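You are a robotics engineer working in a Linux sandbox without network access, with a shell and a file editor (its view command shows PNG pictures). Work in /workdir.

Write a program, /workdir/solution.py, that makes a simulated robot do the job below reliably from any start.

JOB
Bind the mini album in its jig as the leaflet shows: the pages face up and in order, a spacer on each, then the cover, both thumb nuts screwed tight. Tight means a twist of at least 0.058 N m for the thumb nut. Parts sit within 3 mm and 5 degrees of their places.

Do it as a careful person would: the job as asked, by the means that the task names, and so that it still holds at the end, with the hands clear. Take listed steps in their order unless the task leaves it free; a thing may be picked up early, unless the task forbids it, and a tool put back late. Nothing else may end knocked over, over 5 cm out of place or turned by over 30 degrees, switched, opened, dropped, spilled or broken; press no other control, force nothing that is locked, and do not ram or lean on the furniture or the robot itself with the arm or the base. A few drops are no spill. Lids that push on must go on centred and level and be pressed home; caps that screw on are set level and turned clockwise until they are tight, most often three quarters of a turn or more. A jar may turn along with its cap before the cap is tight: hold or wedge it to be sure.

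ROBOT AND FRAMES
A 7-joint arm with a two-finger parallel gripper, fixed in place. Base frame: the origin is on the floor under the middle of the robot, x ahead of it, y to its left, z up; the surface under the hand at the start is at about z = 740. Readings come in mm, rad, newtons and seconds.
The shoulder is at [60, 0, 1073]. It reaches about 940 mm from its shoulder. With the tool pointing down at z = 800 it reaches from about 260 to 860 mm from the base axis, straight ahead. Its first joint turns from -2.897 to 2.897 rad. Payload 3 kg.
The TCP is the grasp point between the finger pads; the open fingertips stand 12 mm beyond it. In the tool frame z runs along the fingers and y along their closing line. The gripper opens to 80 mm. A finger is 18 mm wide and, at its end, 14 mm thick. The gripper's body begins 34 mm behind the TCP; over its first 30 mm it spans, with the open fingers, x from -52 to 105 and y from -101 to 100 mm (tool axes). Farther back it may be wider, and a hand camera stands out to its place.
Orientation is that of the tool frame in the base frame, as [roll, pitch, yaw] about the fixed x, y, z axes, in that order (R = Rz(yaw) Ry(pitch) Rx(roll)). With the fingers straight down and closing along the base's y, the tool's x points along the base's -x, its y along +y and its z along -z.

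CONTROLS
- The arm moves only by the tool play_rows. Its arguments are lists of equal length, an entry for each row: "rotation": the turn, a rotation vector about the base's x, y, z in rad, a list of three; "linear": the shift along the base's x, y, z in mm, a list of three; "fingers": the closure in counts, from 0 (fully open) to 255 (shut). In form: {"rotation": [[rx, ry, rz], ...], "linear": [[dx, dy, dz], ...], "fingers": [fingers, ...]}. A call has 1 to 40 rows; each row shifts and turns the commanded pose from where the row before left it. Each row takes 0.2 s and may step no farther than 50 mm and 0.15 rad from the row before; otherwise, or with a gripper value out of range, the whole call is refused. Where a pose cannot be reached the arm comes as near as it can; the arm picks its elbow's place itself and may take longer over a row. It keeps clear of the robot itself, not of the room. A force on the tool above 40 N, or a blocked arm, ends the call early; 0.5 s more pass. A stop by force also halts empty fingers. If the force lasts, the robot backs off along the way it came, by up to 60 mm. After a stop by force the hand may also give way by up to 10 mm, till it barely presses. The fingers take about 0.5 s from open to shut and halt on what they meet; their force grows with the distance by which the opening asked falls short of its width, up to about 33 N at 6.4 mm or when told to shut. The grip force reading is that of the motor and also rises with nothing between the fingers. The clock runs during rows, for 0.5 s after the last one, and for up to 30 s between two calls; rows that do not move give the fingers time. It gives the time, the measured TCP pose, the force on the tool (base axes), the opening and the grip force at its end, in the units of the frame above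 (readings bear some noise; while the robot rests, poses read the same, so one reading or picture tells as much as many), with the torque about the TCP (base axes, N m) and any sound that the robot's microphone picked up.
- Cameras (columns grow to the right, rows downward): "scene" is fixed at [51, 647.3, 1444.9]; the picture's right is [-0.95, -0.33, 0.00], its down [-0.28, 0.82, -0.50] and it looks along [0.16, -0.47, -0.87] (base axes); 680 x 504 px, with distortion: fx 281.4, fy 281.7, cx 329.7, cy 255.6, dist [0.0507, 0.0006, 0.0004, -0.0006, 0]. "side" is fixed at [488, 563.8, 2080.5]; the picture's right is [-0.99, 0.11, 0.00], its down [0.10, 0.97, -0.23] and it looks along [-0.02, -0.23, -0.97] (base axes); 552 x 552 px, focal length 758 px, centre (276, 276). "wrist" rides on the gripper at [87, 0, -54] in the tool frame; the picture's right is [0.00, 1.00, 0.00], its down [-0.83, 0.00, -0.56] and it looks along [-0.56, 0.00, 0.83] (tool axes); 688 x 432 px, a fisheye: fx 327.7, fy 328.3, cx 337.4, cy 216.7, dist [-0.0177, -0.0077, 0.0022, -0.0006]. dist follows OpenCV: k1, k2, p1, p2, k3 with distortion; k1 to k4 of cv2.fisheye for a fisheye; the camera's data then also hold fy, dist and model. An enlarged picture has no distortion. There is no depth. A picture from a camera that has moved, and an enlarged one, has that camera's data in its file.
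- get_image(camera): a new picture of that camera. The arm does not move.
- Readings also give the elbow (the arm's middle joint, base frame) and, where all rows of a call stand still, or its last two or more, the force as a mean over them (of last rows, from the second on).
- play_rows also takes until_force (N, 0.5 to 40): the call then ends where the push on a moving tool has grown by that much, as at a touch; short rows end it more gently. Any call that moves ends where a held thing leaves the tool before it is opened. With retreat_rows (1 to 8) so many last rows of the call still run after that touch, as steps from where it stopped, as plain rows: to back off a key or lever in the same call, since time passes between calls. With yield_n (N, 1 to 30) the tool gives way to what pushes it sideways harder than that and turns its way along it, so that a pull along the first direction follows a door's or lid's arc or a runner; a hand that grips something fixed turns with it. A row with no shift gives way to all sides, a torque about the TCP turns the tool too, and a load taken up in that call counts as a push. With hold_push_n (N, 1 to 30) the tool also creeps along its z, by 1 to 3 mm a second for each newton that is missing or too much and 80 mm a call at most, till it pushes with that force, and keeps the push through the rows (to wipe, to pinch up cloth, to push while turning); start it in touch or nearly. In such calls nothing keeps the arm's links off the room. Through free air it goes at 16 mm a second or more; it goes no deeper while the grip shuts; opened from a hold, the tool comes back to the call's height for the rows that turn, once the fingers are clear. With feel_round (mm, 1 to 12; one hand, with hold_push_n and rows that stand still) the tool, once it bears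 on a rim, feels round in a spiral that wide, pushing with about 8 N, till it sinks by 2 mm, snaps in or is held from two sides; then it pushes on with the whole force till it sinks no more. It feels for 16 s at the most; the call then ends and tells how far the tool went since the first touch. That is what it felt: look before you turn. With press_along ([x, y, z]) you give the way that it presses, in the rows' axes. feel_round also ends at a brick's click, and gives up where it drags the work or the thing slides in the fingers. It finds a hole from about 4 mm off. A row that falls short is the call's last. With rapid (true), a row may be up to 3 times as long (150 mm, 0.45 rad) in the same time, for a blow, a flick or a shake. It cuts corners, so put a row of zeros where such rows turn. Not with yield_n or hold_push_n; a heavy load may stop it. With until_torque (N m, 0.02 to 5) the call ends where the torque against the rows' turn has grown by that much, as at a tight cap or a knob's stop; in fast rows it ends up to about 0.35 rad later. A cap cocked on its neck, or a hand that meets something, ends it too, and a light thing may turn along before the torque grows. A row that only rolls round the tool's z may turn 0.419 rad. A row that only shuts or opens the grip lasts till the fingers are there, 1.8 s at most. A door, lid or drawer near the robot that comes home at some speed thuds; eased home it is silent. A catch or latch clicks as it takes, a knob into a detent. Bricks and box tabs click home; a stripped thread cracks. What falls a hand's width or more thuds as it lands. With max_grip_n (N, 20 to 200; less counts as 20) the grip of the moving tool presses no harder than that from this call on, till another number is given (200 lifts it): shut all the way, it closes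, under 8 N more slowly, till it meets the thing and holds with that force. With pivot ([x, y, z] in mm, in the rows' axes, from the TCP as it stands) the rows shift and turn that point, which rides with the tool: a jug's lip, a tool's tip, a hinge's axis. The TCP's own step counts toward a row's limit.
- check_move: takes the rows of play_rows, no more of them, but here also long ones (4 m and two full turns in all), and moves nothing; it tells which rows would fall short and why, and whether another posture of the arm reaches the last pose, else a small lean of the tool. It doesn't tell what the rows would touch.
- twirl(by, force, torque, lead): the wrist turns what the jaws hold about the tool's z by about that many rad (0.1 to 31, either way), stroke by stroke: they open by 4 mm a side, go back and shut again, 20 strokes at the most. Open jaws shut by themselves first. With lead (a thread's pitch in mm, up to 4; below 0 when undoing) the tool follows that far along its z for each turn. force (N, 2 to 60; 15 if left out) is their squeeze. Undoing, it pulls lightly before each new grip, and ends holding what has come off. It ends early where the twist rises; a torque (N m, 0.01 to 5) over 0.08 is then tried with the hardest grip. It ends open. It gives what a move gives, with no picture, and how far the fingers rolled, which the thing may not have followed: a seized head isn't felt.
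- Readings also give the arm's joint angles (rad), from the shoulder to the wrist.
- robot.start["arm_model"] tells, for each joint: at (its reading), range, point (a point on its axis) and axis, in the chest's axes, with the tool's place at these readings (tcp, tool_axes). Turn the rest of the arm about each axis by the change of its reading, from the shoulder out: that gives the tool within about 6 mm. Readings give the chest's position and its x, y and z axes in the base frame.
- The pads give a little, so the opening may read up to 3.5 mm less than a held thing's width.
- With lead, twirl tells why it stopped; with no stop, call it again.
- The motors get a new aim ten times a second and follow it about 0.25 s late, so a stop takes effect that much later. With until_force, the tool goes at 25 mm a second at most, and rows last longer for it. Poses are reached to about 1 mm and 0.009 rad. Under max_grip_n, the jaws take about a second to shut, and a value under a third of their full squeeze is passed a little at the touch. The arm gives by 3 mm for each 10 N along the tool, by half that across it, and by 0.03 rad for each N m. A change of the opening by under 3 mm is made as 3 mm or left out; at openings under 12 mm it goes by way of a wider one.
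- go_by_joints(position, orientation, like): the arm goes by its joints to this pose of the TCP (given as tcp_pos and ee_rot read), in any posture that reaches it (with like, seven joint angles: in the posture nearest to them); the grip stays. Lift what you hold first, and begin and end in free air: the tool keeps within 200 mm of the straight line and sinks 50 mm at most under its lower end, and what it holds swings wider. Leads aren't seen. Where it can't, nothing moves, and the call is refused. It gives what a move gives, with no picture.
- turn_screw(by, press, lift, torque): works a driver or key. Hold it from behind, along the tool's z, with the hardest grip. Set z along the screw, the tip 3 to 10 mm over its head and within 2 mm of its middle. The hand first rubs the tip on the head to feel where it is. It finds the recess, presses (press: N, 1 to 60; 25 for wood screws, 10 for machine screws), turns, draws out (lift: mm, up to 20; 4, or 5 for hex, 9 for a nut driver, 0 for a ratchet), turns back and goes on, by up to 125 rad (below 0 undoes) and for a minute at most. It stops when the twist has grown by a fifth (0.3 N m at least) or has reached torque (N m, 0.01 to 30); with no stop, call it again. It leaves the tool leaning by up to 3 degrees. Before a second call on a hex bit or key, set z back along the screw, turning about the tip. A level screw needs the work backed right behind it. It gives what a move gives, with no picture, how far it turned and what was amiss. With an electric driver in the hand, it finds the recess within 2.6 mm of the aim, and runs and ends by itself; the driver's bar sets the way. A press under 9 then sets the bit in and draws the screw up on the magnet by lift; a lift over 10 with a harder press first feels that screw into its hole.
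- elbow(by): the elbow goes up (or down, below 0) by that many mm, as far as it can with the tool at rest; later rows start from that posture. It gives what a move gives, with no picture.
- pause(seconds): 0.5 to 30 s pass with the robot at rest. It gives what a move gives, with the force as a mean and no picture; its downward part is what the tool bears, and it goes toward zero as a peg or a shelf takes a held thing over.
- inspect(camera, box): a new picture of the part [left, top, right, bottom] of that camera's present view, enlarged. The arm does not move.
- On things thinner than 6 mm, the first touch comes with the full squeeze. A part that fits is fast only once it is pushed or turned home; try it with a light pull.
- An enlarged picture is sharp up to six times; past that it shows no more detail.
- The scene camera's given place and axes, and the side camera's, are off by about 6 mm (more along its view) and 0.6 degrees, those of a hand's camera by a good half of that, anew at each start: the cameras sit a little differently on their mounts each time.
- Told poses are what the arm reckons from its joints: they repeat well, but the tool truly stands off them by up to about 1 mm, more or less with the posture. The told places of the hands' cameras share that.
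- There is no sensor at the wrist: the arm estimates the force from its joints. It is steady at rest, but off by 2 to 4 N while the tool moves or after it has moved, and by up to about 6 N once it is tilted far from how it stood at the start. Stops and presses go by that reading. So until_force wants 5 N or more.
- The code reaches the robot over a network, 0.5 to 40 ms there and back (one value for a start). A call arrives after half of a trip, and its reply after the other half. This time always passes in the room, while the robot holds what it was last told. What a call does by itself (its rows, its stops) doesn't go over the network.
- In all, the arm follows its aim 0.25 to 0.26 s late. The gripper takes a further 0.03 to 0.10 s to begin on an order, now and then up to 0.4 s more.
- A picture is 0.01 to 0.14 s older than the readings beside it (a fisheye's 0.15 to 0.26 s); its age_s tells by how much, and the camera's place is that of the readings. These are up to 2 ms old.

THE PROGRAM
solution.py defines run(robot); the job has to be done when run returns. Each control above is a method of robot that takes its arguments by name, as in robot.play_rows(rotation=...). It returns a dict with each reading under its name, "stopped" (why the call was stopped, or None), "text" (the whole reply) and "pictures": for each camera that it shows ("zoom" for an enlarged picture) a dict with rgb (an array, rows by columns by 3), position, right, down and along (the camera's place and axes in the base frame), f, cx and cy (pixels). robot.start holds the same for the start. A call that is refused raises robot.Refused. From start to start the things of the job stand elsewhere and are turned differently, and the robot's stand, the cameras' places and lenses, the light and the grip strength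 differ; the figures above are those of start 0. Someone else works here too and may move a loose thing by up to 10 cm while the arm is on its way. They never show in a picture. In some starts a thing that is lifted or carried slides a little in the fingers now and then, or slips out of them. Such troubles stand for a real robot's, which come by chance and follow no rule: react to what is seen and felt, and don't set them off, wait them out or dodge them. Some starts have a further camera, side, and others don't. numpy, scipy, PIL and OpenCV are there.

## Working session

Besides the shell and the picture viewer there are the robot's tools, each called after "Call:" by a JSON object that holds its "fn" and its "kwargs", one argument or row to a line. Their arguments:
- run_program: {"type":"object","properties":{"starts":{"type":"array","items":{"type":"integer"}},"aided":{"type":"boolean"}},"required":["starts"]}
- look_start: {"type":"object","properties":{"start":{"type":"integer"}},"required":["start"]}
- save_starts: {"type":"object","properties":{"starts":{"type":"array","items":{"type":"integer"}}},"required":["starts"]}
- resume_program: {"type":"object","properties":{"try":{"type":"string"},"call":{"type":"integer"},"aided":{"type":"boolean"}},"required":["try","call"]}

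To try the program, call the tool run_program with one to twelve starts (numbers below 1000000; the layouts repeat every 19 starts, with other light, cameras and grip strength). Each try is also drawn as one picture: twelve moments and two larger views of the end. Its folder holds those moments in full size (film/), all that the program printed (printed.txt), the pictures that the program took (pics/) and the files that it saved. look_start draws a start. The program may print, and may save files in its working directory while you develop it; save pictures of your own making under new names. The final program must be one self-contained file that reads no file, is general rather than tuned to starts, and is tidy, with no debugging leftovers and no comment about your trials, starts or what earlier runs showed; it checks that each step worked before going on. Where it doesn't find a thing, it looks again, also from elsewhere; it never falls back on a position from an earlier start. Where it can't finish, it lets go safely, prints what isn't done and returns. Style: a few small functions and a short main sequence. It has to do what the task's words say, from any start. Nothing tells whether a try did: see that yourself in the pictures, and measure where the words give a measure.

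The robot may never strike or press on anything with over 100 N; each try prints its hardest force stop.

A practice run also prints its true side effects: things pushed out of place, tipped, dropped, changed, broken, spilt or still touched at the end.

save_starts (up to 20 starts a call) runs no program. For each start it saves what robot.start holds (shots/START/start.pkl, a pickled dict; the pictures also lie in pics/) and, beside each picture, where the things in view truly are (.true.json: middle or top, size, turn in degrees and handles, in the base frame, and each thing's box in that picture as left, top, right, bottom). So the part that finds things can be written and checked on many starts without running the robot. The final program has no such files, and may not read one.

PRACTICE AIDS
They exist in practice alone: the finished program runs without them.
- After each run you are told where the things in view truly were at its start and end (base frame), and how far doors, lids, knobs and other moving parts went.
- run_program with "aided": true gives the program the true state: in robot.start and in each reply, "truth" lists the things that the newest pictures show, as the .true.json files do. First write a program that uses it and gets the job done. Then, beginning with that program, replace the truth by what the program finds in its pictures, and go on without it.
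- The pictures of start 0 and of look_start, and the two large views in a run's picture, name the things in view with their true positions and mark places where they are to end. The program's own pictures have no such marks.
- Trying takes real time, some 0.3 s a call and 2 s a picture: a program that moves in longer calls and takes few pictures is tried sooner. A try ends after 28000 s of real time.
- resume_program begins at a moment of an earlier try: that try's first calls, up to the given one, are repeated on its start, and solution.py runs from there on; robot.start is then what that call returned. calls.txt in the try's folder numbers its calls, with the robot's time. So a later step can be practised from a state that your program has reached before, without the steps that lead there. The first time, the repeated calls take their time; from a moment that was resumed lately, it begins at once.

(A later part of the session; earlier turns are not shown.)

Call:
{"fn": "run_program", "kwargs": {
  "starts": [283,284,285,286,287,288,289,290,291,292,293,294]
}}

```text
start 283: the program ran to its end; ended at 1076 s after 375 calls; force stops 0; side effects: none; picture: runs/088_start283/film.png
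truly, at the start (base frame, mm): heart page middle [378.0, 542.0, 755.0], turned -52.0 degrees; spacer strip middle [408.0, 242.0, 754.0], turned -42.0 degrees; star page middle [595.0, 122.0, 755.0], turned -47.0 degrees; spacer strip middle [431.0, 267.0, 754.0], turned -42.0 degrees; leaf page middle [305.0, 489.0, 755.0], turned -55.0 degrees; spacer strip middle [454.0, 293.0, 754.0], turned -42.0 degrees; butterfly page middle [720.0, 252.0, 755.0], turned -41.0 degrees; spacer strip middle [476.0, 318.0, 754.0], turned -42.0 degrees; flower page middle [451.0, 595.0, 755.0], turned -56.0 degrees; spacer strip middle [499.0, 343.0, 754.0], turned -42.0 degrees; album cover middle [658.0, 187.0, 753.0], turned -43.0 degrees; thumb nut middle [528.0, 519.0, 746.0], turned -30.0 degrees; thumb nut middle [458.0, 446.0, 746.0], turned -109.0 degrees; page rest middle [378.0, 542.0, 746.0], turned -54.0 degrees; spacer rest middle [454.0, 293.0, 746.0], turned -42.0 degrees; album back middle [559.0, 400.0, 778.0], turned -45.0 degrees
truly, at the end (base frame, mm): heart page middle [560.0, 399.0, 762.0], turned -45.0 degrees; spacer strip middle [574.0, 414.0, 786.0], turned -45.0 degrees; star page middle [560.0, 399.0, 768.0], turned -45.0 degrees; spacer strip middle [574.0, 414.0, 781.0], turned -45.0 degrees; leaf page middle [560.0, 399.0, 774.0], turned -45.0 degrees; spacer strip middle [574.0, 414.0, 775.0], turned -45.0 degrees; butterfly page middle [560.0, 399.0, 780.0], turned -45.0 degrees; spacer strip middle [574.0, 414.0, 769.0], turned -45.0 degrees; flower page middle [560.0, 399.0, 785.0], turned -45.0 degrees; spacer strip middle [575.0, 414.0, 763.0], turned -45.0 degrees; album cover middle [560.0, 399.0, 790.0], turned -44.0 degrees;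 thumb nut middle [542.0, 446.0, 797.0], turned 130.0 degrees; thumb nut middle [606.0, 383.0, 797.0], turned 143.0 degrees; album back middle [560.0, 399.0, 778.0], turned -45.0 degrees; spacer rest middle [454.0, 293.0, 746.0], turned -42.0 degrees; leaflet middle [739.0, 595.0, 873.0], turned -34.0 degrees

start 284: the program ran to its end; ended at 1100 s after 382 calls; force stops 0; side effects: none; picture: runs/088_start284/film.png
truly, at the start (base frame, mm): heart page middle [382.0, 455.0, 755.0], turned -56.0 degrees; spacer strip middle [421.0, 144.0, 754.0], turned -41.0 degrees; star page middle [590.0, 36.0, 755.0], turned -53.0 degrees; spacer strip middle [444.0, 170.0, 754.0], turned -41.0 degrees; leaf page middle [306.0, 407.0, 755.0], turned -59.0 degrees; spacer strip middle [466.0, 195.0, 754.0], turned -41.0 degrees; butterfly page middle [729.0, 151.0, 755.0], turned -47.0 degrees; spacer strip middle [489.0, 221.0, 754.0], turned -41.0 degrees; flower page middle [458.0, 502.0, 755.0], turned -60.0 degrees; spacer strip middle [511.0, 246.0, 754.0], turned -41.0 degrees; album cover middle [660.0, 93.0, 753.0], turned -49.0 degrees; thumb nut middle [619.0, 402.0, 746.0], turned 36.0 degrees; thumb nut middle [782.0, 210.0, 746.0], turned -19.0 degrees; page rest middle [382.0, 455.0, 746.0], turned -58.0 degrees; spacer rest middle [466.0, 195.0, 746.0], turned -41.0 degrees; album back middle [559.0, 329.0, 778.0], turned -45.0 degrees
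truly, at the end (base frame, mm): heart page middle [559.0, 328.0, 762.0], turned -45.0 degrees; spacer strip middle [574.0, 343.0, 786.0], turned -45.0 degrees; star page middle [559.0, 328.0, 768.0], turned -45.0 degrees; spacer strip middle [574.0, 343.0, 781.0], turned -45.0 degrees; leaf page middle [559.0, 328.0, 774.0], turned -45.0 degrees; spacer strip middle [574.0, 343.0, 775.0], turned -45.0 degrees; butterfly page middle [559.0, 328.0, 780.0], turned -44.0 degrees; spacer strip middle [574.0, 343.0, 769.0], turned -45.0 degrees; flower page middle [559.0, 328.0, 785.0], turned -45.0 degrees; spacer strip middle [574.0, 343.0, 763.0], turned -45.0 degrees; album cover middle [559.0, 328.0, 790.0], turned -45.0 degrees; thumb nut middle [606.0, 312.0, 797.0], turned -159.0 degrees; thumb nut middle [542.0, 375.0, 797.0], turned -87.0 degrees; album back middle [559.0, 328.0, 778.0], turned -45.0 degrees; spacer rest middle [466.0, 195.0, 746.0], turned -41.0 degrees; leaflet middle [735.0, 491.0, 873.0], turned -41.0 degrees
The heart page slipped out of the fingers; looking for it.

start 285: the program ran to its end; ended at 1050 s after 369 calls; force stops 0; side effects: none; picture: runs/088_start285/film.png
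truly, at the start (base frame, mm): heart page middle [331.0, 414.0, 755.0], turned -29.0 degrees; spacer strip middle [408.0, 176.0, 754.0], turned -37.0 degrees; star page middle [570.0, 105.0, 755.0], turned -64.0 degrees; spacer strip middle [428.0, 204.0, 754.0], turned -37.0 degrees; leaf page middle [285.0, 337.0, 755.0], turned -32.0 degrees; spacer strip middle [449.0, 231.0, 754.0], turned -37.0 degrees; butterfly page middle [726.0, 193.0, 755.0], turned -58.0 degrees; spacer strip middle [469.0, 258.0, 754.0], turned -37.0 degrees; flower page middle [377.0, 491.0, 755.0], turned -33.0 degrees; spacer strip middle [489.0, 285.0, 754.0], turned -37.0 degrees; album cover middle [648.0, 149.0, 753.0], turned -60.0 degrees; thumb nut middle [436.0, 554.0, 746.0], turned 18.0 degrees; thumb nut middle [597.0, 430.0, 746.0], turned 108.0 degrees; page rest middle [331.0, 414.0, 746.0], turned -31.0 degrees
truly, at the end (base frame, mm): heart page middle [559.0, 328.0, 762.0], turned -45.0 degrees; spacer strip middle [574.0, 343.0, 786.0], turned -45.0 degrees; star page middle [559.0, 329.0, 768.0], turned -45.0 degrees; spacer strip middle [574.0, 343.0, 781.0], turned -45.0 degrees; leaf page middle [559.0, 329.0, 774.0], turned -45.0 degrees; spacer strip middle [574.0, 343.0, 769.0], turned -45.0 degrees; butterfly page middle [559.0, 328.0, 780.0], turned -45.0 degrees; spacer strip middle [574.0, 344.0, 763.0], turned -45.0 degrees; flower page middle [559.0, 328.0, 785.0], turned -45.0 degrees; spacer strip middle [574.0, 343.0, 775.0], turned -45.0 degrees; album cover middle [559.0, 328.0, 790.0], turned -45.0 degrees; thumb nut middle [606.0, 312.0, 797.0], turned -136.0 degrees; thumb nut middle [542.0, 375.0, 797.0], turned -50.0 degrees; album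 back middle [559.0, 328.0, 778.0], turned -45.0 degrees; spacer rest middle [449.0, 231.0, 746.0], turned -37.0 degrees; page rest middle [648.0, 149.0, 746.0], turned -61.0 degrees
The spacer strip slipped out of the fingers; looking for it.

start 286: the program ran to its end; ended at 1185 s after 419 calls; force stops 0; side effects: none; picture: runs/088_start286/film.png
truly, at the start (base frame, mm): heart page middle [358.0, 368.0, 755.0], turned -47.0 degrees; spacer strip middle [434.0, 168.0, 754.0], turned -43.0 degrees; star page middle [607.0, 46.0, 755.0], turned -50.0 degrees; spacer strip middle [457.0, 193.0, 754.0], turned -43.0 degrees; leaf page middle [290.0, 309.0, 755.0], turned -50.0 degrees; spacer strip middle [480.0, 218.0, 754.0], turned -43.0 degrees; butterfly page middle [739.0, 168.0, 755.0], turned -44.0 degrees; spacer strip middle [504.0, 243.0, 754.0], turned -43.0 degrees; flower page middle [425.0, 428.0, 755.0], turned -51.0 degrees; spacer strip middle [527.0, 268.0, 754.0], turned -43.0 degrees; album cover middle [673.0, 107.0, 753.0], turned -46.0 degrees; thumb nut middle [482.0, 518.0, 746.0], turned -86.0 degrees; thumb nut middle [589.0, 406.0, 746.0], turned -87.0 degrees; spacer rest middle [480.0, 218.0, 746.0], turned -43.0 degrees; album back middle [595.0, 293.0, 778.0], turned -45.0 degrees; page rest middle [358.0, 368.0, 746.0], turned -49.0 degrees
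truly, at the end (base frame, mm): heart page middle [595.0, 293.0, 762.0], turned -45.0 degrees; spacer strip middle [610.0, 308.0, 781.0], turned -45.0 degrees; star page middle [595.0, 293.0, 768.0], turned -45.0 degrees; spacer strip middle [610.0, 308.0, 775.0], turned -45.0 degrees; leaf page middle [595.0, 293.0, 774.0], turned -45.0 degrees; spacer strip middle [609.0, 308.0, 769.0], turned -45.0 degrees; butterfly page middle [595.0, 293.0, 780.0], turned -45.0 degrees; spacer strip middle [609.0, 308.0, 763.0], turned -45.0 degrees; flower page middle [595.0, 293.0, 785.0], turned -45.0 degrees; spacer strip middle [609.0, 308.0, 786.0], turned -45.0 degrees; album cover middle [595.0, 293.0, 790.0], turned -45.0 degrees; thumb nut middle [641.0, 276.0, 797.0], turned 112.0 degrees; thumb nut middle [578.0, 340.0, 797.0], turned -63.0 degrees; album back middle [595.0, 293.0, 778.0], turned -45.0 degrees; spacer rest middle [480.0, 218.0, 746.0], turned -43.0 degrees; page rest middle [673.0, 107.0, 746.0], turned -47.0 degrees
The leaf page slipped out of the fingers; looking for it.
The butterfly page slipped out of the fingers; looking for it.
The flower page slipped out of the fingers; looking for it.

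start 287: the program ran to its end; ended at 1088 s after 378 calls; force stops 0; side effects: none; picture: runs/088_start287/film.png
truly, at the start (base frame, mm): heart page middle [262.0, 381.0, 755.0], turned -42.0 degrees; spacer strip middle [362.0, 169.0, 754.0], turned -41.0 degrees; star page middle [532.0, 13.0, 755.0], turned -54.0 degrees; spacer strip middle [384.0, 194.0, 754.0], turned -41.0 degrees; leaf page middle [199.0, 316.0, 755.0], turned -45.0 degrees; spacer strip middle [407.0, 220.0, 754.0], turned -41.0 degrees; butterfly page middle [672.0, 125.0, 755.0], turned -48.0 degrees; spacer strip middle [429.0, 245.0, 754.0], turned -41.0 degrees; flower page middle [324.0, 445.0, 755.0], turned -46.0 degrees; spacer strip middle [451.0, 271.0, 754.0], turned -41.0 degrees; album cover middle [602.0, 69.0, 753.0], turned -50.0 degrees; thumb nut middle [648.0, 286.0, 746.0], turned 63.0 degrees; thumb nut middle [497.0, 160.0, 746.0], turned 32.0 degrees; page rest middle [602.0, 69.0, 746.0], turned -51.0 degrees; spacer rest middle [407.0, 220.0, 746.0], turned -41.0 degrees; album back middle [524.0, 293.0, 778.0], turned -45.0 degrees
truly, at the end (base frame, mm): heart page middle [524.0, 294.0, 762.0], turned -45.0 degrees; spacer strip middle [539.0, 308.0, 781.0], turned -45.0 degrees; star page middle [525.0, 294.0, 768.0], turned -45.0 degrees; spacer strip middle [540.0, 308.0, 775.0], turned -45.0 degrees; leaf page middle [525.0, 294.0, 774.0], turned -45.0 degrees; spacer strip middle [539.0, 308.0, 769.0], turned -45.0 degrees; butterfly page middle [525.0, 293.0, 780.0], turned -45.0 degrees; spacer strip middle [539.0, 308.0, 763.0], turned -45.0 degrees; flower page middle [524.0, 294.0, 785.0], turned -45.0 degrees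; spacer strip middle [539.0, 309.0, 786.0], turned -45.0 degrees; album cover middle [524.0, 293.0, 790.0], turned -45.0 degrees; thumb nut middle [571.0, 276.0, 797.0], turned -96.0 degrees; thumb nut middle [508.0, 340.0, 797.0], turned -125.0 degrees; album back middle [525.0, 293.0, 778.0], turned -45.0 degrees; spacer rest middle [406.0, 220.0, 746.0], turned -41.0 degrees; page rest middle [602.0, 69.0, 746.0], turned -51.0 degrees

start 288: the program ran to its end; ended at 1067 s after 372 calls; force stops 0; side effects: none; picture: runs/088_start288/film.png
truly, at the start (base frame, mm): heart page middle [-13.0, 483.0, 755.0], turned 13.0 degrees; spacer strip middle [180.0, 317.0, 754.0], turned -17.0 degrees; star page middle [410.0, 399.0, 755.0], turned -12.0 degrees; spacer strip middle [190.0, 350.0, 754.0], turned -17.0 degrees; leaf page middle [3.0, 395.0, 755.0], turned 10.0 degrees; spacer strip middle [200.0, 382.0, 754.0], turned -17.0 degrees; butterfly page middle [439.0, 577.0, 755.0], turned -6.0 degrees; spacer strip middle [209.0, 415.0, 754.0], turned -17.0 degrees; flower page middle [-30.0, 572.0, 755.0], turned 9.0 degrees; spacer strip middle [219.0, 448.0, 754.0], turned -17.0 degrees; album cover middle [425.0, 488.0, 753.0], turned -8.0 degrees; thumb nut middle [105.0, 447.0, 746.0], turned 7.0 degrees; thumb nut middle [230.0, 587.0, 746.0], turned -69.0 degrees; album back middle [213.0, 528.0, 778.0], turned 0.0 degrees; page rest middle [-13.0, 483.0, 746.0], turned 11.0 degrees; leaflet middle [178.0, 758.0, 873.0], turned 4.0 degrees
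truly, at the end (base frame, mm): heart page middle [213.0, 528.0, 762.0], turned 0.0 degrees; spacer strip middle [213.0, 549.0, 786.0], turned 0.0 degrees; star page middle [213.0, 528.0, 768.0], turned 0.0 degrees; spacer strip middle [213.0, 549.0, 781.0], turned 0.0 degrees; leaf page middle [213.0, 528.0, 774.0], turned 0.0 degrees; spacer strip middle [213.0, 549.0, 775.0], turned 0.0 degrees; butterfly page middle [213.0, 528.0, 780.0], turned 0.0 degrees; spacer strip middle [213.0, 549.0, 763.0], turned 0.0 degrees; flower page middle [213.0, 528.0, 785.0], turned 0.0 degrees; spacer strip middle [213.0, 549.0, 769.0], turned 0.0 degrees; album cover middle [213.0, 528.0, 790.0], turned 0.0 degrees; thumb nut middle [258.0, 549.0, 797.0], turned -177.0 degrees; thumb nut middle [168.0, 549.0, 797.0], turned -72.0 degrees; album back middle [213.0, 528.0, 778.0], turned 0.0 degrees; spacer rest middle [200.0, 382.0, 746.0], turned -17.0 degrees; leaflet middle [178.0, 758.0, 873.0], turned 4.0 degrees

start 289: the program ran to its end; ended at 1314 s after 474 calls; force stops 0; side effects: none; picture: runs/088_start289/film.png
truly, at the start (base frame, mm): heart page middle [333.0, 427.0, 755.0], turned -39.0 degrees; spacer strip middle [375.0, 146.0, 754.0], turned -26.0 degrees; star page middle [584.0, 44.0, 755.0], turned -57.0 degrees; spacer strip middle [390.0, 177.0, 754.0], turned -26.0 degrees; leaf page middle [275.0, 359.0, 755.0], turned -42.0 degrees; spacer strip middle [405.0, 207.0, 754.0], turned -26.0 degrees; butterfly page middle [729.0, 151.0, 755.0], turned -51.0 degrees; spacer strip middle [420.0, 238.0, 754.0], turned -26.0 degrees; flower page middle [392.0, 495.0, 755.0], turned -43.0 degrees; spacer strip middle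 [435.0, 268.0, 754.0], turned -26.0 degrees; album cover middle [656.0, 98.0, 753.0], turned -53.0 degrees; thumb nut middle [656.0, 275.0, 746.0], turned -68.0 degrees; thumb nut middle [500.0, 120.0, 746.0], turned 55.0 degrees; page rest middle [656.0, 98.0, 746.0], turned -54.0 degrees; spacer rest middle [405.0, 207.0, 746.0], turned -26.0 degrees; album back middle [524.0, 293.0, 778.0], turned -45.0 degrees
truly, at the end (base frame, mm): heart page middle [524.0, 294.0, 762.0], turned -45.0 degrees; spacer strip middle [539.0, 308.0, 781.0], turned -45.0 degrees; star page middle [524.0, 293.0, 768.0], turned -45.0 degrees; spacer strip middle [539.0, 308.0, 786.0], turned -45.0 degrees; leaf page middle [524.0, 293.0, 774.0], turned -45.0 degrees; spacer strip middle [539.0, 308.0, 775.0], turned -45.0 degrees; butterfly page middle [524.0, 293.0, 780.0], turned -45.0 degrees; spacer strip middle [539.0, 308.0, 763.0], turned -45.0 degrees; flower page middle [524.0, 293.0, 785.0], turned -45.0 degrees; spacer strip middle [539.0, 308.0, 769.0], turned -45.0 degrees; album cover middle [524.0, 293.0, 790.0], turned -45.0 degrees; thumb nut middle [507.0, 340.0, 797.0], turned 110.0 degrees; thumb nut middle [571.0, 277.0, 797.0], turned 0.0 degrees; album back middle [524.0, 293.0, 778.0], turned -45.0 degrees; spacer rest middle [405.0, 207.0, 746.0], turned -26.0 degrees; page rest middle [334.0, 427.0, 746.0], turned -41.0 degrees
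The butterfly page slipped out of the fingers; looking for it.
The flower page slipped out of the fingers; looking for it.
The thumb nut slipped out of the fingers; looking for it.
The thumb nut slipped out of the fingers; looking for it.

start 290: the program ran to its end; ended at 1098 s after 384 calls; force stops 0; side effects: none; picture: runs/088_start290/film.png
truly, at the start (base frame, mm): heart page middle [218.0, 456.0, 755.0], turned -44.0 degrees; spacer strip middle [319.0, 201.0, 754.0], turned -32.0 degrees; star page middle [496.0, 78.0, 755.0], turned -43.0 degrees; spacer strip middle [337.0, 230.0, 754.0], turned -32.0 degrees; leaf page middle [154.0, 393.0, 755.0], turned -47.0 degrees; spacer strip middle [355.0, 259.0, 754.0], turned -32.0 degrees; butterfly page middle [612.0, 216.0, 755.0], turned -37.0 degrees; spacer strip middle [373.0, 287.0, 754.0], turned -32.0 degrees; flower page middle [283.0, 519.0, 755.0], turned -48.0 degrees; spacer strip middle [392.0, 316.0, 754.0], turned -32.0 degrees; album cover middle [554.0, 147.0, 753.0], turned -39.0 degrees; thumb nut middle [455.0, 451.0, 746.0], turned -90.0 degrees; thumb nut middle [540.0, 373.0, 746.0], turned -166.0 degrees; page rest middle [218.0, 456.0, 746.0], turned -46.0 degrees; album back middle [453.0, 364.0, 778.0], turned -45.0 degrees; spacer rest middle [355.0, 259.0, 746.0], turned -32.0 degrees
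truly, at the end (base frame, mm): heart page middle [453.0, 364.0, 762.0], turned -45.0 degrees; spacer strip middle [468.0, 379.0, 786.0], turned -45.0 degrees; star page middle [453.0, 364.0, 768.0], turned -45.0 degrees; spacer strip middle [468.0, 379.0, 775.0], turned -45.0 degrees; leaf page middle [454.0, 364.0, 774.0], turned -45.0 degrees; spacer strip middle [468.0, 379.0, 769.0], turned -45.0 degrees; butterfly page middle [454.0, 364.0, 780.0], turned -45.0 degrees; spacer strip middle [468.0, 379.0, 763.0], turned -45.0 degrees; flower page middle [454.0, 364.0, 785.0], turned -45.0 degrees; spacer strip middle [468.0, 379.0, 781.0], turned -45.0 degrees; album cover middle [454.0, 364.0, 790.0], turned -45.0 degrees; thumb nut middle [500.0, 347.0, 797.0], turned 110.0 degrees; thumb nut middle [437.0, 411.0, 797.0], turned 37.0 degrees; album back middle [454.0, 364.0, 778.0], turned -45.0 degrees; spacer rest middle [355.0, 259.0, 746.0], turned -32.0 degrees; leaflet middle [585.0, 586.0, 873.0], turned -34.0 degrees
The heart page slipped out of the fingers; looking for it.

start 291: the program ran to its end; ended at 1066 s after 383 calls; force stops 0; side effects: none; picture: runs/088_start291/film.png
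truly, at the start (base frame, mm): heart page middle [397.0, -218.0, 755.0], turned -128.0 degrees; spacer strip middle [136.0, -322.0, 754.0], turned -145.0 degrees; star page middle [16.0, -493.0, 755.0], turned -143.0 degrees; spacer strip middle [155.0, -350.0, 754.0], turned -145.0 degrees; leaf page middle [329.0, -160.0, 755.0], turned -131.0 degrees; spacer strip middle [175.0, -378.0, 754.0], turned -145.0 degrees; butterfly page middle [131.0, -632.0, 755.0], turned -137.0 degrees; spacer strip middle [194.0, -406.0, 754.0], turned -145.0 degrees; flower page middle [466.0, -276.0, 755.0], turned -132.0 degrees; spacer strip middle [214.0, -433.0, 754.0], turned -145.0 degrees; album cover middle [73.0, -562.0, 753.0], turned -139.0 degrees; thumb nut middle [296.0, -292.0, 746.0], turned -112.0 degrees; thumb nut middle [218.0, -669.0, 746.0], turned -121.0 degrees; page rest middle [73.0, -562.0, 746.0], turned -140.0 degrees; spacer rest middle [175.0, -378.0, 746.0], turned -145.0 degrees; album back middle [293.0, -453.0, 778.0], turned -135.0 degrees
truly, at the end (base frame, mm): heart page middle [293.0, -453.0, 762.0], turned -135.0 degrees; spacer strip middle [308.0, -468.0, 781.0], turned -135.0 degrees; star page middle [293.0, -453.0, 768.0], turned -135.0 degrees; spacer strip middle [308.0, -468.0, 775.0], turned -135.0 degrees; leaf page middle [293.0, -453.0, 774.0], turned -135.0 degrees; spacer strip middle [308.0, -468.0, 769.0], turned -135.0 degrees; butterfly page middle [293.0, -454.0, 780.0], turned -135.0 degrees; spacer strip middle [307.0, -468.0, 763.0], turned -135.0 degrees; flower page middle [293.0, -453.0, 785.0], turned -135.0 degrees; spacer strip middle [307.0, -468.0, 786.0], turned -135.0 degrees; album cover middle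 [293.0, -453.0, 790.0], turned -135.0 degrees; thumb nut middle [276.0, -500.0, 797.0], turned 107.0 degrees; thumb nut middle [340.0, -436.0, 797.0], turned 10.0 degrees; album back middle [293.0, -453.0, 778.0], turned -135.0 degrees; spacer rest middle [175.0, -378.0, 746.0], turned -145.0 degrees; leaflet middle [504.0, -575.0, 873.0], turned -152.0 degrees

start 292: the program ran to its end; ended at 1081 s after 384 calls; force stops 0; side effects: none; picture: runs/088_start292/film.png
truly, at the start (base frame, mm): heart page middle [223.0, 452.0, 755.0], turned -40.0 degrees; spacer strip middle [306.0, 208.0, 754.0], turned -28.0 degrees; star page middle [464.0, 85.0, 755.0], turned -48.0 degrees; spacer strip middle [322.0, 238.0, 754.0], turned -28.0 degrees; leaf page middle [164.0, 385.0, 755.0], turned -43.0 degrees; spacer strip middle [338.0, 268.0, 754.0], turned -28.0 degrees; butterfly page middle [592.0, 211.0, 755.0], turned -42.0 degrees; spacer strip middle [354.0, 298.0, 754.0], turned -28.0 degrees; flower page middle [283.0, 519.0, 755.0], turned -44.0 degrees; spacer strip middle [370.0, 328.0, 754.0], turned -28.0 degrees; album cover middle [528.0, 148.0, 753.0], turned -44.0 degrees; thumb nut middle [500.0, 436.0, 746.0], turned 55.0 degrees; thumb nut middle [642.0, 118.0, 746.0], turned 124.0 degrees; album back middle [453.0, 364.0, 778.0], turned -45.0 degrees; spacer rest middle [338.0, 268.0, 746.0], turned -28.0 degrees; page rest middle [528.0, 148.0, 746.0], turned -45.0 degrees
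truly, at the end (base frame, mm): heart page middle [454.0, 364.0, 762.0], turned -45.0 degrees; spacer strip middle [469.0, 378.0, 786.0], turned -45.0 degrees; star page middle [454.0, 364.0, 768.0], turned -45.0 degrees; spacer strip middle [469.0, 379.0, 781.0], turned -46.0 degrees; leaf page middle [454.0, 364.0, 774.0], turned -45.0 degrees; spacer strip middle [469.0, 379.0, 769.0], turned -46.0 degrees; butterfly page middle [454.0, 364.0, 780.0], turned -45.0 degrees; spacer strip middle [468.0, 379.0, 763.0], turned -45.0 degrees; flower page middle [454.0, 364.0, 785.0], turned -45.0 degrees; spacer strip middle [469.0, 379.0, 775.0], turned -46.0 degrees; album cover middle [454.0, 364.0, 790.0], turned -45.0 degrees; thumb nut middle [437.0, 411.0, 797.0], turned -128.0 degrees; thumb nut middle [500.0, 347.0, 797.0], turned 57.0 degrees; album back middle [454.0, 364.0, 778.0], turned -45.0 degrees; spacer rest middle [338.0, 268.0, 746.0], turned -28.0 degrees; page rest middle [528.0, 148.0, 746.0], turned -45.0 degrees
The butterfly page slipped out of the fingers; looking for it.

start 293: the program ran to its end; ended at 1166 s after 420 calls; force stops 0; side effects: none; picture: runs/088_start293/film.png
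truly, at the start (base frame, mm): heart page middle [441.0, 444.0, 755.0], turned -35.0 degrees; spacer strip middle [502.0, 153.0, 754.0], turned -23.0 degrees; star page middle [636.0, 36.0, 755.0], turned -56.0 degrees; spacer strip middle [515.0, 185.0, 754.0], turned -23.0 degrees; leaf page middle [388.0, 372.0, 755.0], turned -38.0 degrees; spacer strip middle [528.0, 216.0, 754.0], turned -23.0 degrees; butterfly page middle [779.0, 146.0, 755.0], turned -50.0 degrees; spacer strip middle [542.0, 247.0, 754.0], turned -23.0 degrees; flower page middle [495.0, 516.0, 755.0], turned -39.0 degrees; spacer strip middle [555.0, 279.0, 754.0], turned -23.0 degrees; album cover middle [708.0, 91.0, 753.0], turned -52.0 degrees; thumb nut middle [739.0, 359.0, 746.0], turned -83.0 degrees; thumb nut middle [824.0, 221.0, 746.0], turned -60.0 degrees; page rest middle [441.0, 444.0, 746.0], turned -37.0 degrees
truly, at the end (base frame, mm): heart page middle [631.0, 329.0, 762.0], turned -45.0 degrees; spacer strip middle [645.0, 343.0, 786.0], turned -45.0 degrees; star page middle [631.0, 329.0, 768.0], turned -45.0 degrees; spacer strip middle [645.0, 343.0, 781.0], turned -45.0 degrees; leaf page middle [631.0, 329.0, 774.0], turned -45.0 degrees; spacer strip middle [645.0, 343.0, 775.0], turned -45.0 degrees; butterfly page middle [630.0, 329.0, 780.0], turned -45.0 degrees; spacer strip middle [645.0, 343.0, 769.0], turned -45.0 degrees; flower page middle [630.0, 329.0, 785.0], turned -45.0 degrees; spacer strip middle [645.0, 344.0, 763.0], turned -45.0 degrees; album cover middle [630.0, 329.0, 790.0], turned -45.0 degrees; thumb nut middle [613.0, 375.0, 797.0], turned 109.0 degrees; thumb nut middle [677.0, 312.0, 797.0], turned 155.0 degrees; album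 back middle [631.0, 329.0, 778.0], turned -45.0 degrees; spacer rest middle [528.0, 216.0, 746.0], turned -23.0 degrees; page rest middle [441.0, 444.0, 746.0], turned -37.0 degrees
The leaf page slipped out of the fingers; looking for it.
The spacer strip slipped out of the fingers; looking for it.
The spacer strip slipped out of the fingers; looking for it.

start 294: the program ran to its end; ended at 1141 s after 400 calls; force stops 0; side effects: none; picture: runs/088_start294/film.png
truly, at the start (base frame, mm): heart page middle [355.0, -269.0, 755.0], turned -121.0 degrees; spacer strip middle [127.0, -330.0, 754.0], turned -145.0 degrees; star page middle [-30.0, -481.0, 755.0], turned -141.0 degrees; spacer strip middle [146.0, -358.0, 754.0], turned -145.0 degrees; leaf page middle [279.0, -220.0, 755.0], turned -124.0 degrees; spacer strip middle [166.0, -386.0, 754.0], turned -145.0 degrees; butterfly page middle [92.0, -614.0, 755.0], turned -135.0 degrees; spacer strip middle [185.0, -414.0, 754.0], turned -145.0 degrees; flower page middle [430.0, -317.0, 755.0], turned -125.0 degrees; spacer strip middle [204.0, -442.0, 754.0], turned -145.0 degrees; album cover middle [31.0, -548.0, 753.0], turned -137.0 degrees; thumb nut middle [277.0, -560.0, 746.0], turned -158.0 degrees; thumb nut middle [229.0, -668.0, 746.0], turned 22.0 degrees; page rest middle [355.0, -269.0, 746.0], turned -123.0 degrees; pine tree card middle [786.0, -110.0, 791.0], turned -135.0 degrees
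truly, at the end (base frame, mm): heart page middle [258.0, -488.0, 762.0], turned -135.0 degrees; spacer strip middle [272.0, -503.0, 781.0], turned -135.0 degrees; star page middle [258.0, -488.0, 768.0], turned -135.0 degrees; spacer strip middle [272.0, -503.0, 775.0], turned -135.0 degrees; leaf page middle [258.0, -488.0, 774.0], turned -135.0 degrees; spacer strip middle [272.0, -503.0, 769.0], turned -135.0 degrees; butterfly page middle [258.0, -488.0, 780.0], turned -135.0 degrees; spacer strip middle [272.0, -503.0, 763.0], turned -135.0 degrees; flower page middle [258.0, -488.0, 785.0], turned -135.0 degrees; spacer strip middle [272.0, -503.0, 786.0], turned -135.0 degrees; album cover middle [258.0, -488.0, 790.0], turned -135.0 degrees; thumb nut middle [304.0, -471.0, 797.0], turned 53.0 degrees; thumb nut middle [241.0, -535.0, 797.0], turned -129.0 degrees; album back middle [258.0, -488.0, 778.0], turned -135.0 degrees; spacer rest middle [166.0, -386.0, 746.0], turned -146.0 degrees; page rest middle [31.0, -548.0, 746.0], turned -138.0 degrees
The leaf page slipped out of the fingers; looking for it.
```

```bash
cd /workdir && cmp solution.py final_v088.py && echo same && python3 -m py_compile solution.py && echo compiles && wc -l solution.py && grep -nE "open\(|np\.load|imread|pickle|truth" solution.py; ls runs | tail -14
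```

```text
same
compiles
1189 solution.py
617:    def open(self, width=80):
623:        self.open(min(width, 2 * self.reading["width"]))
831:    arm.open()
853:    arm.open(opening_for(part))
865:        arm.open(0)
870:        arm.open()
1007:    arm.open()
1052:    arm.open(2 * NUT.width)
1131:                arm.open(opening_for(NUT))
1170:        arm.open(arm.reading["width"] + 8)
086_start280
087_start280
088_start283
088_start284
088_start285
088_start286
088_start287
088_start288
088_start289
088_start290
088_start291
088_start292
088_start293
088_start294
```

View /workdir/runs/088_start289/film.png

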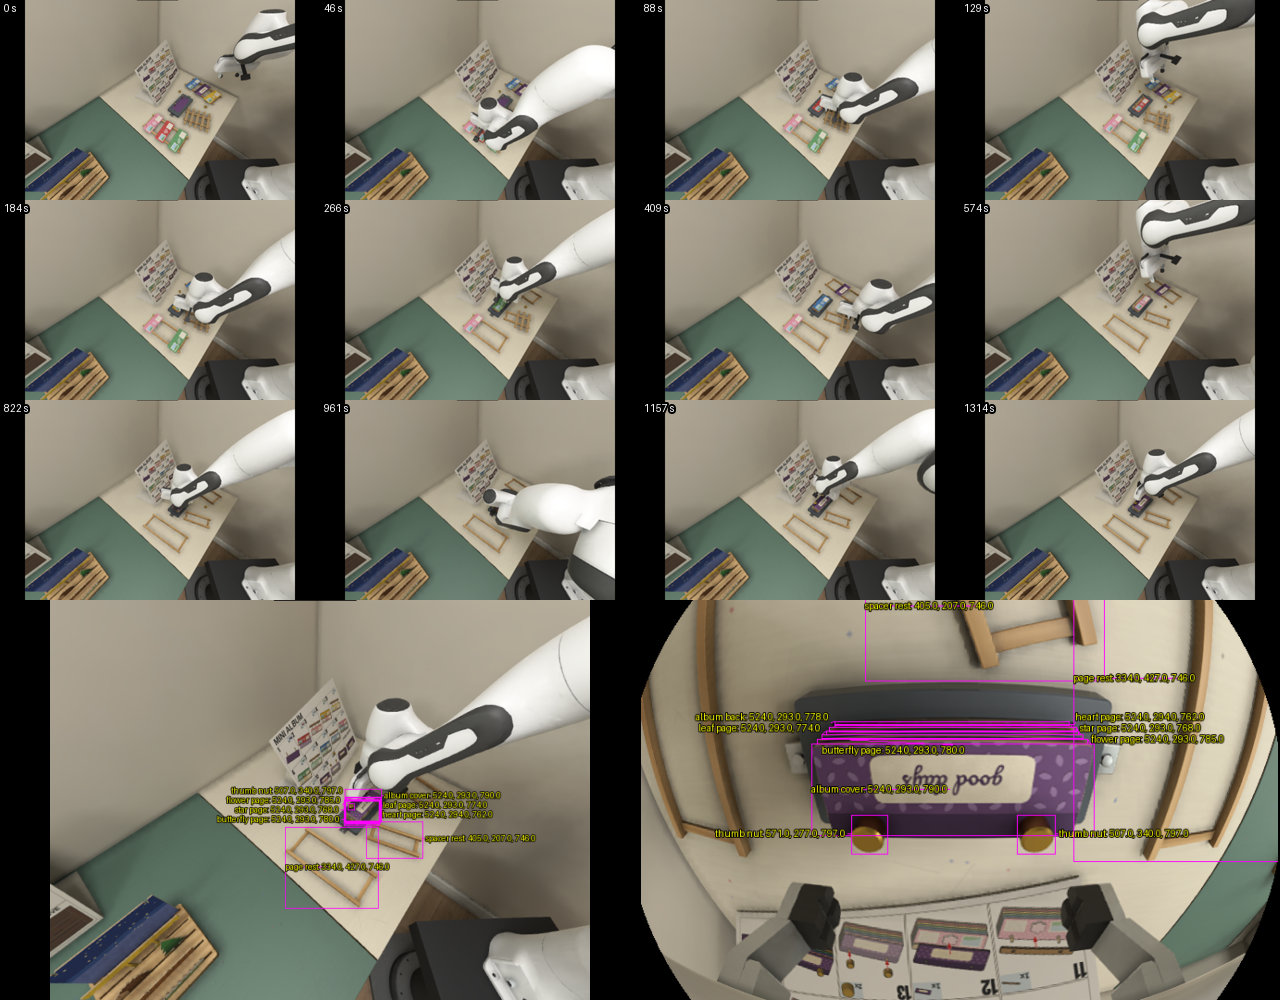

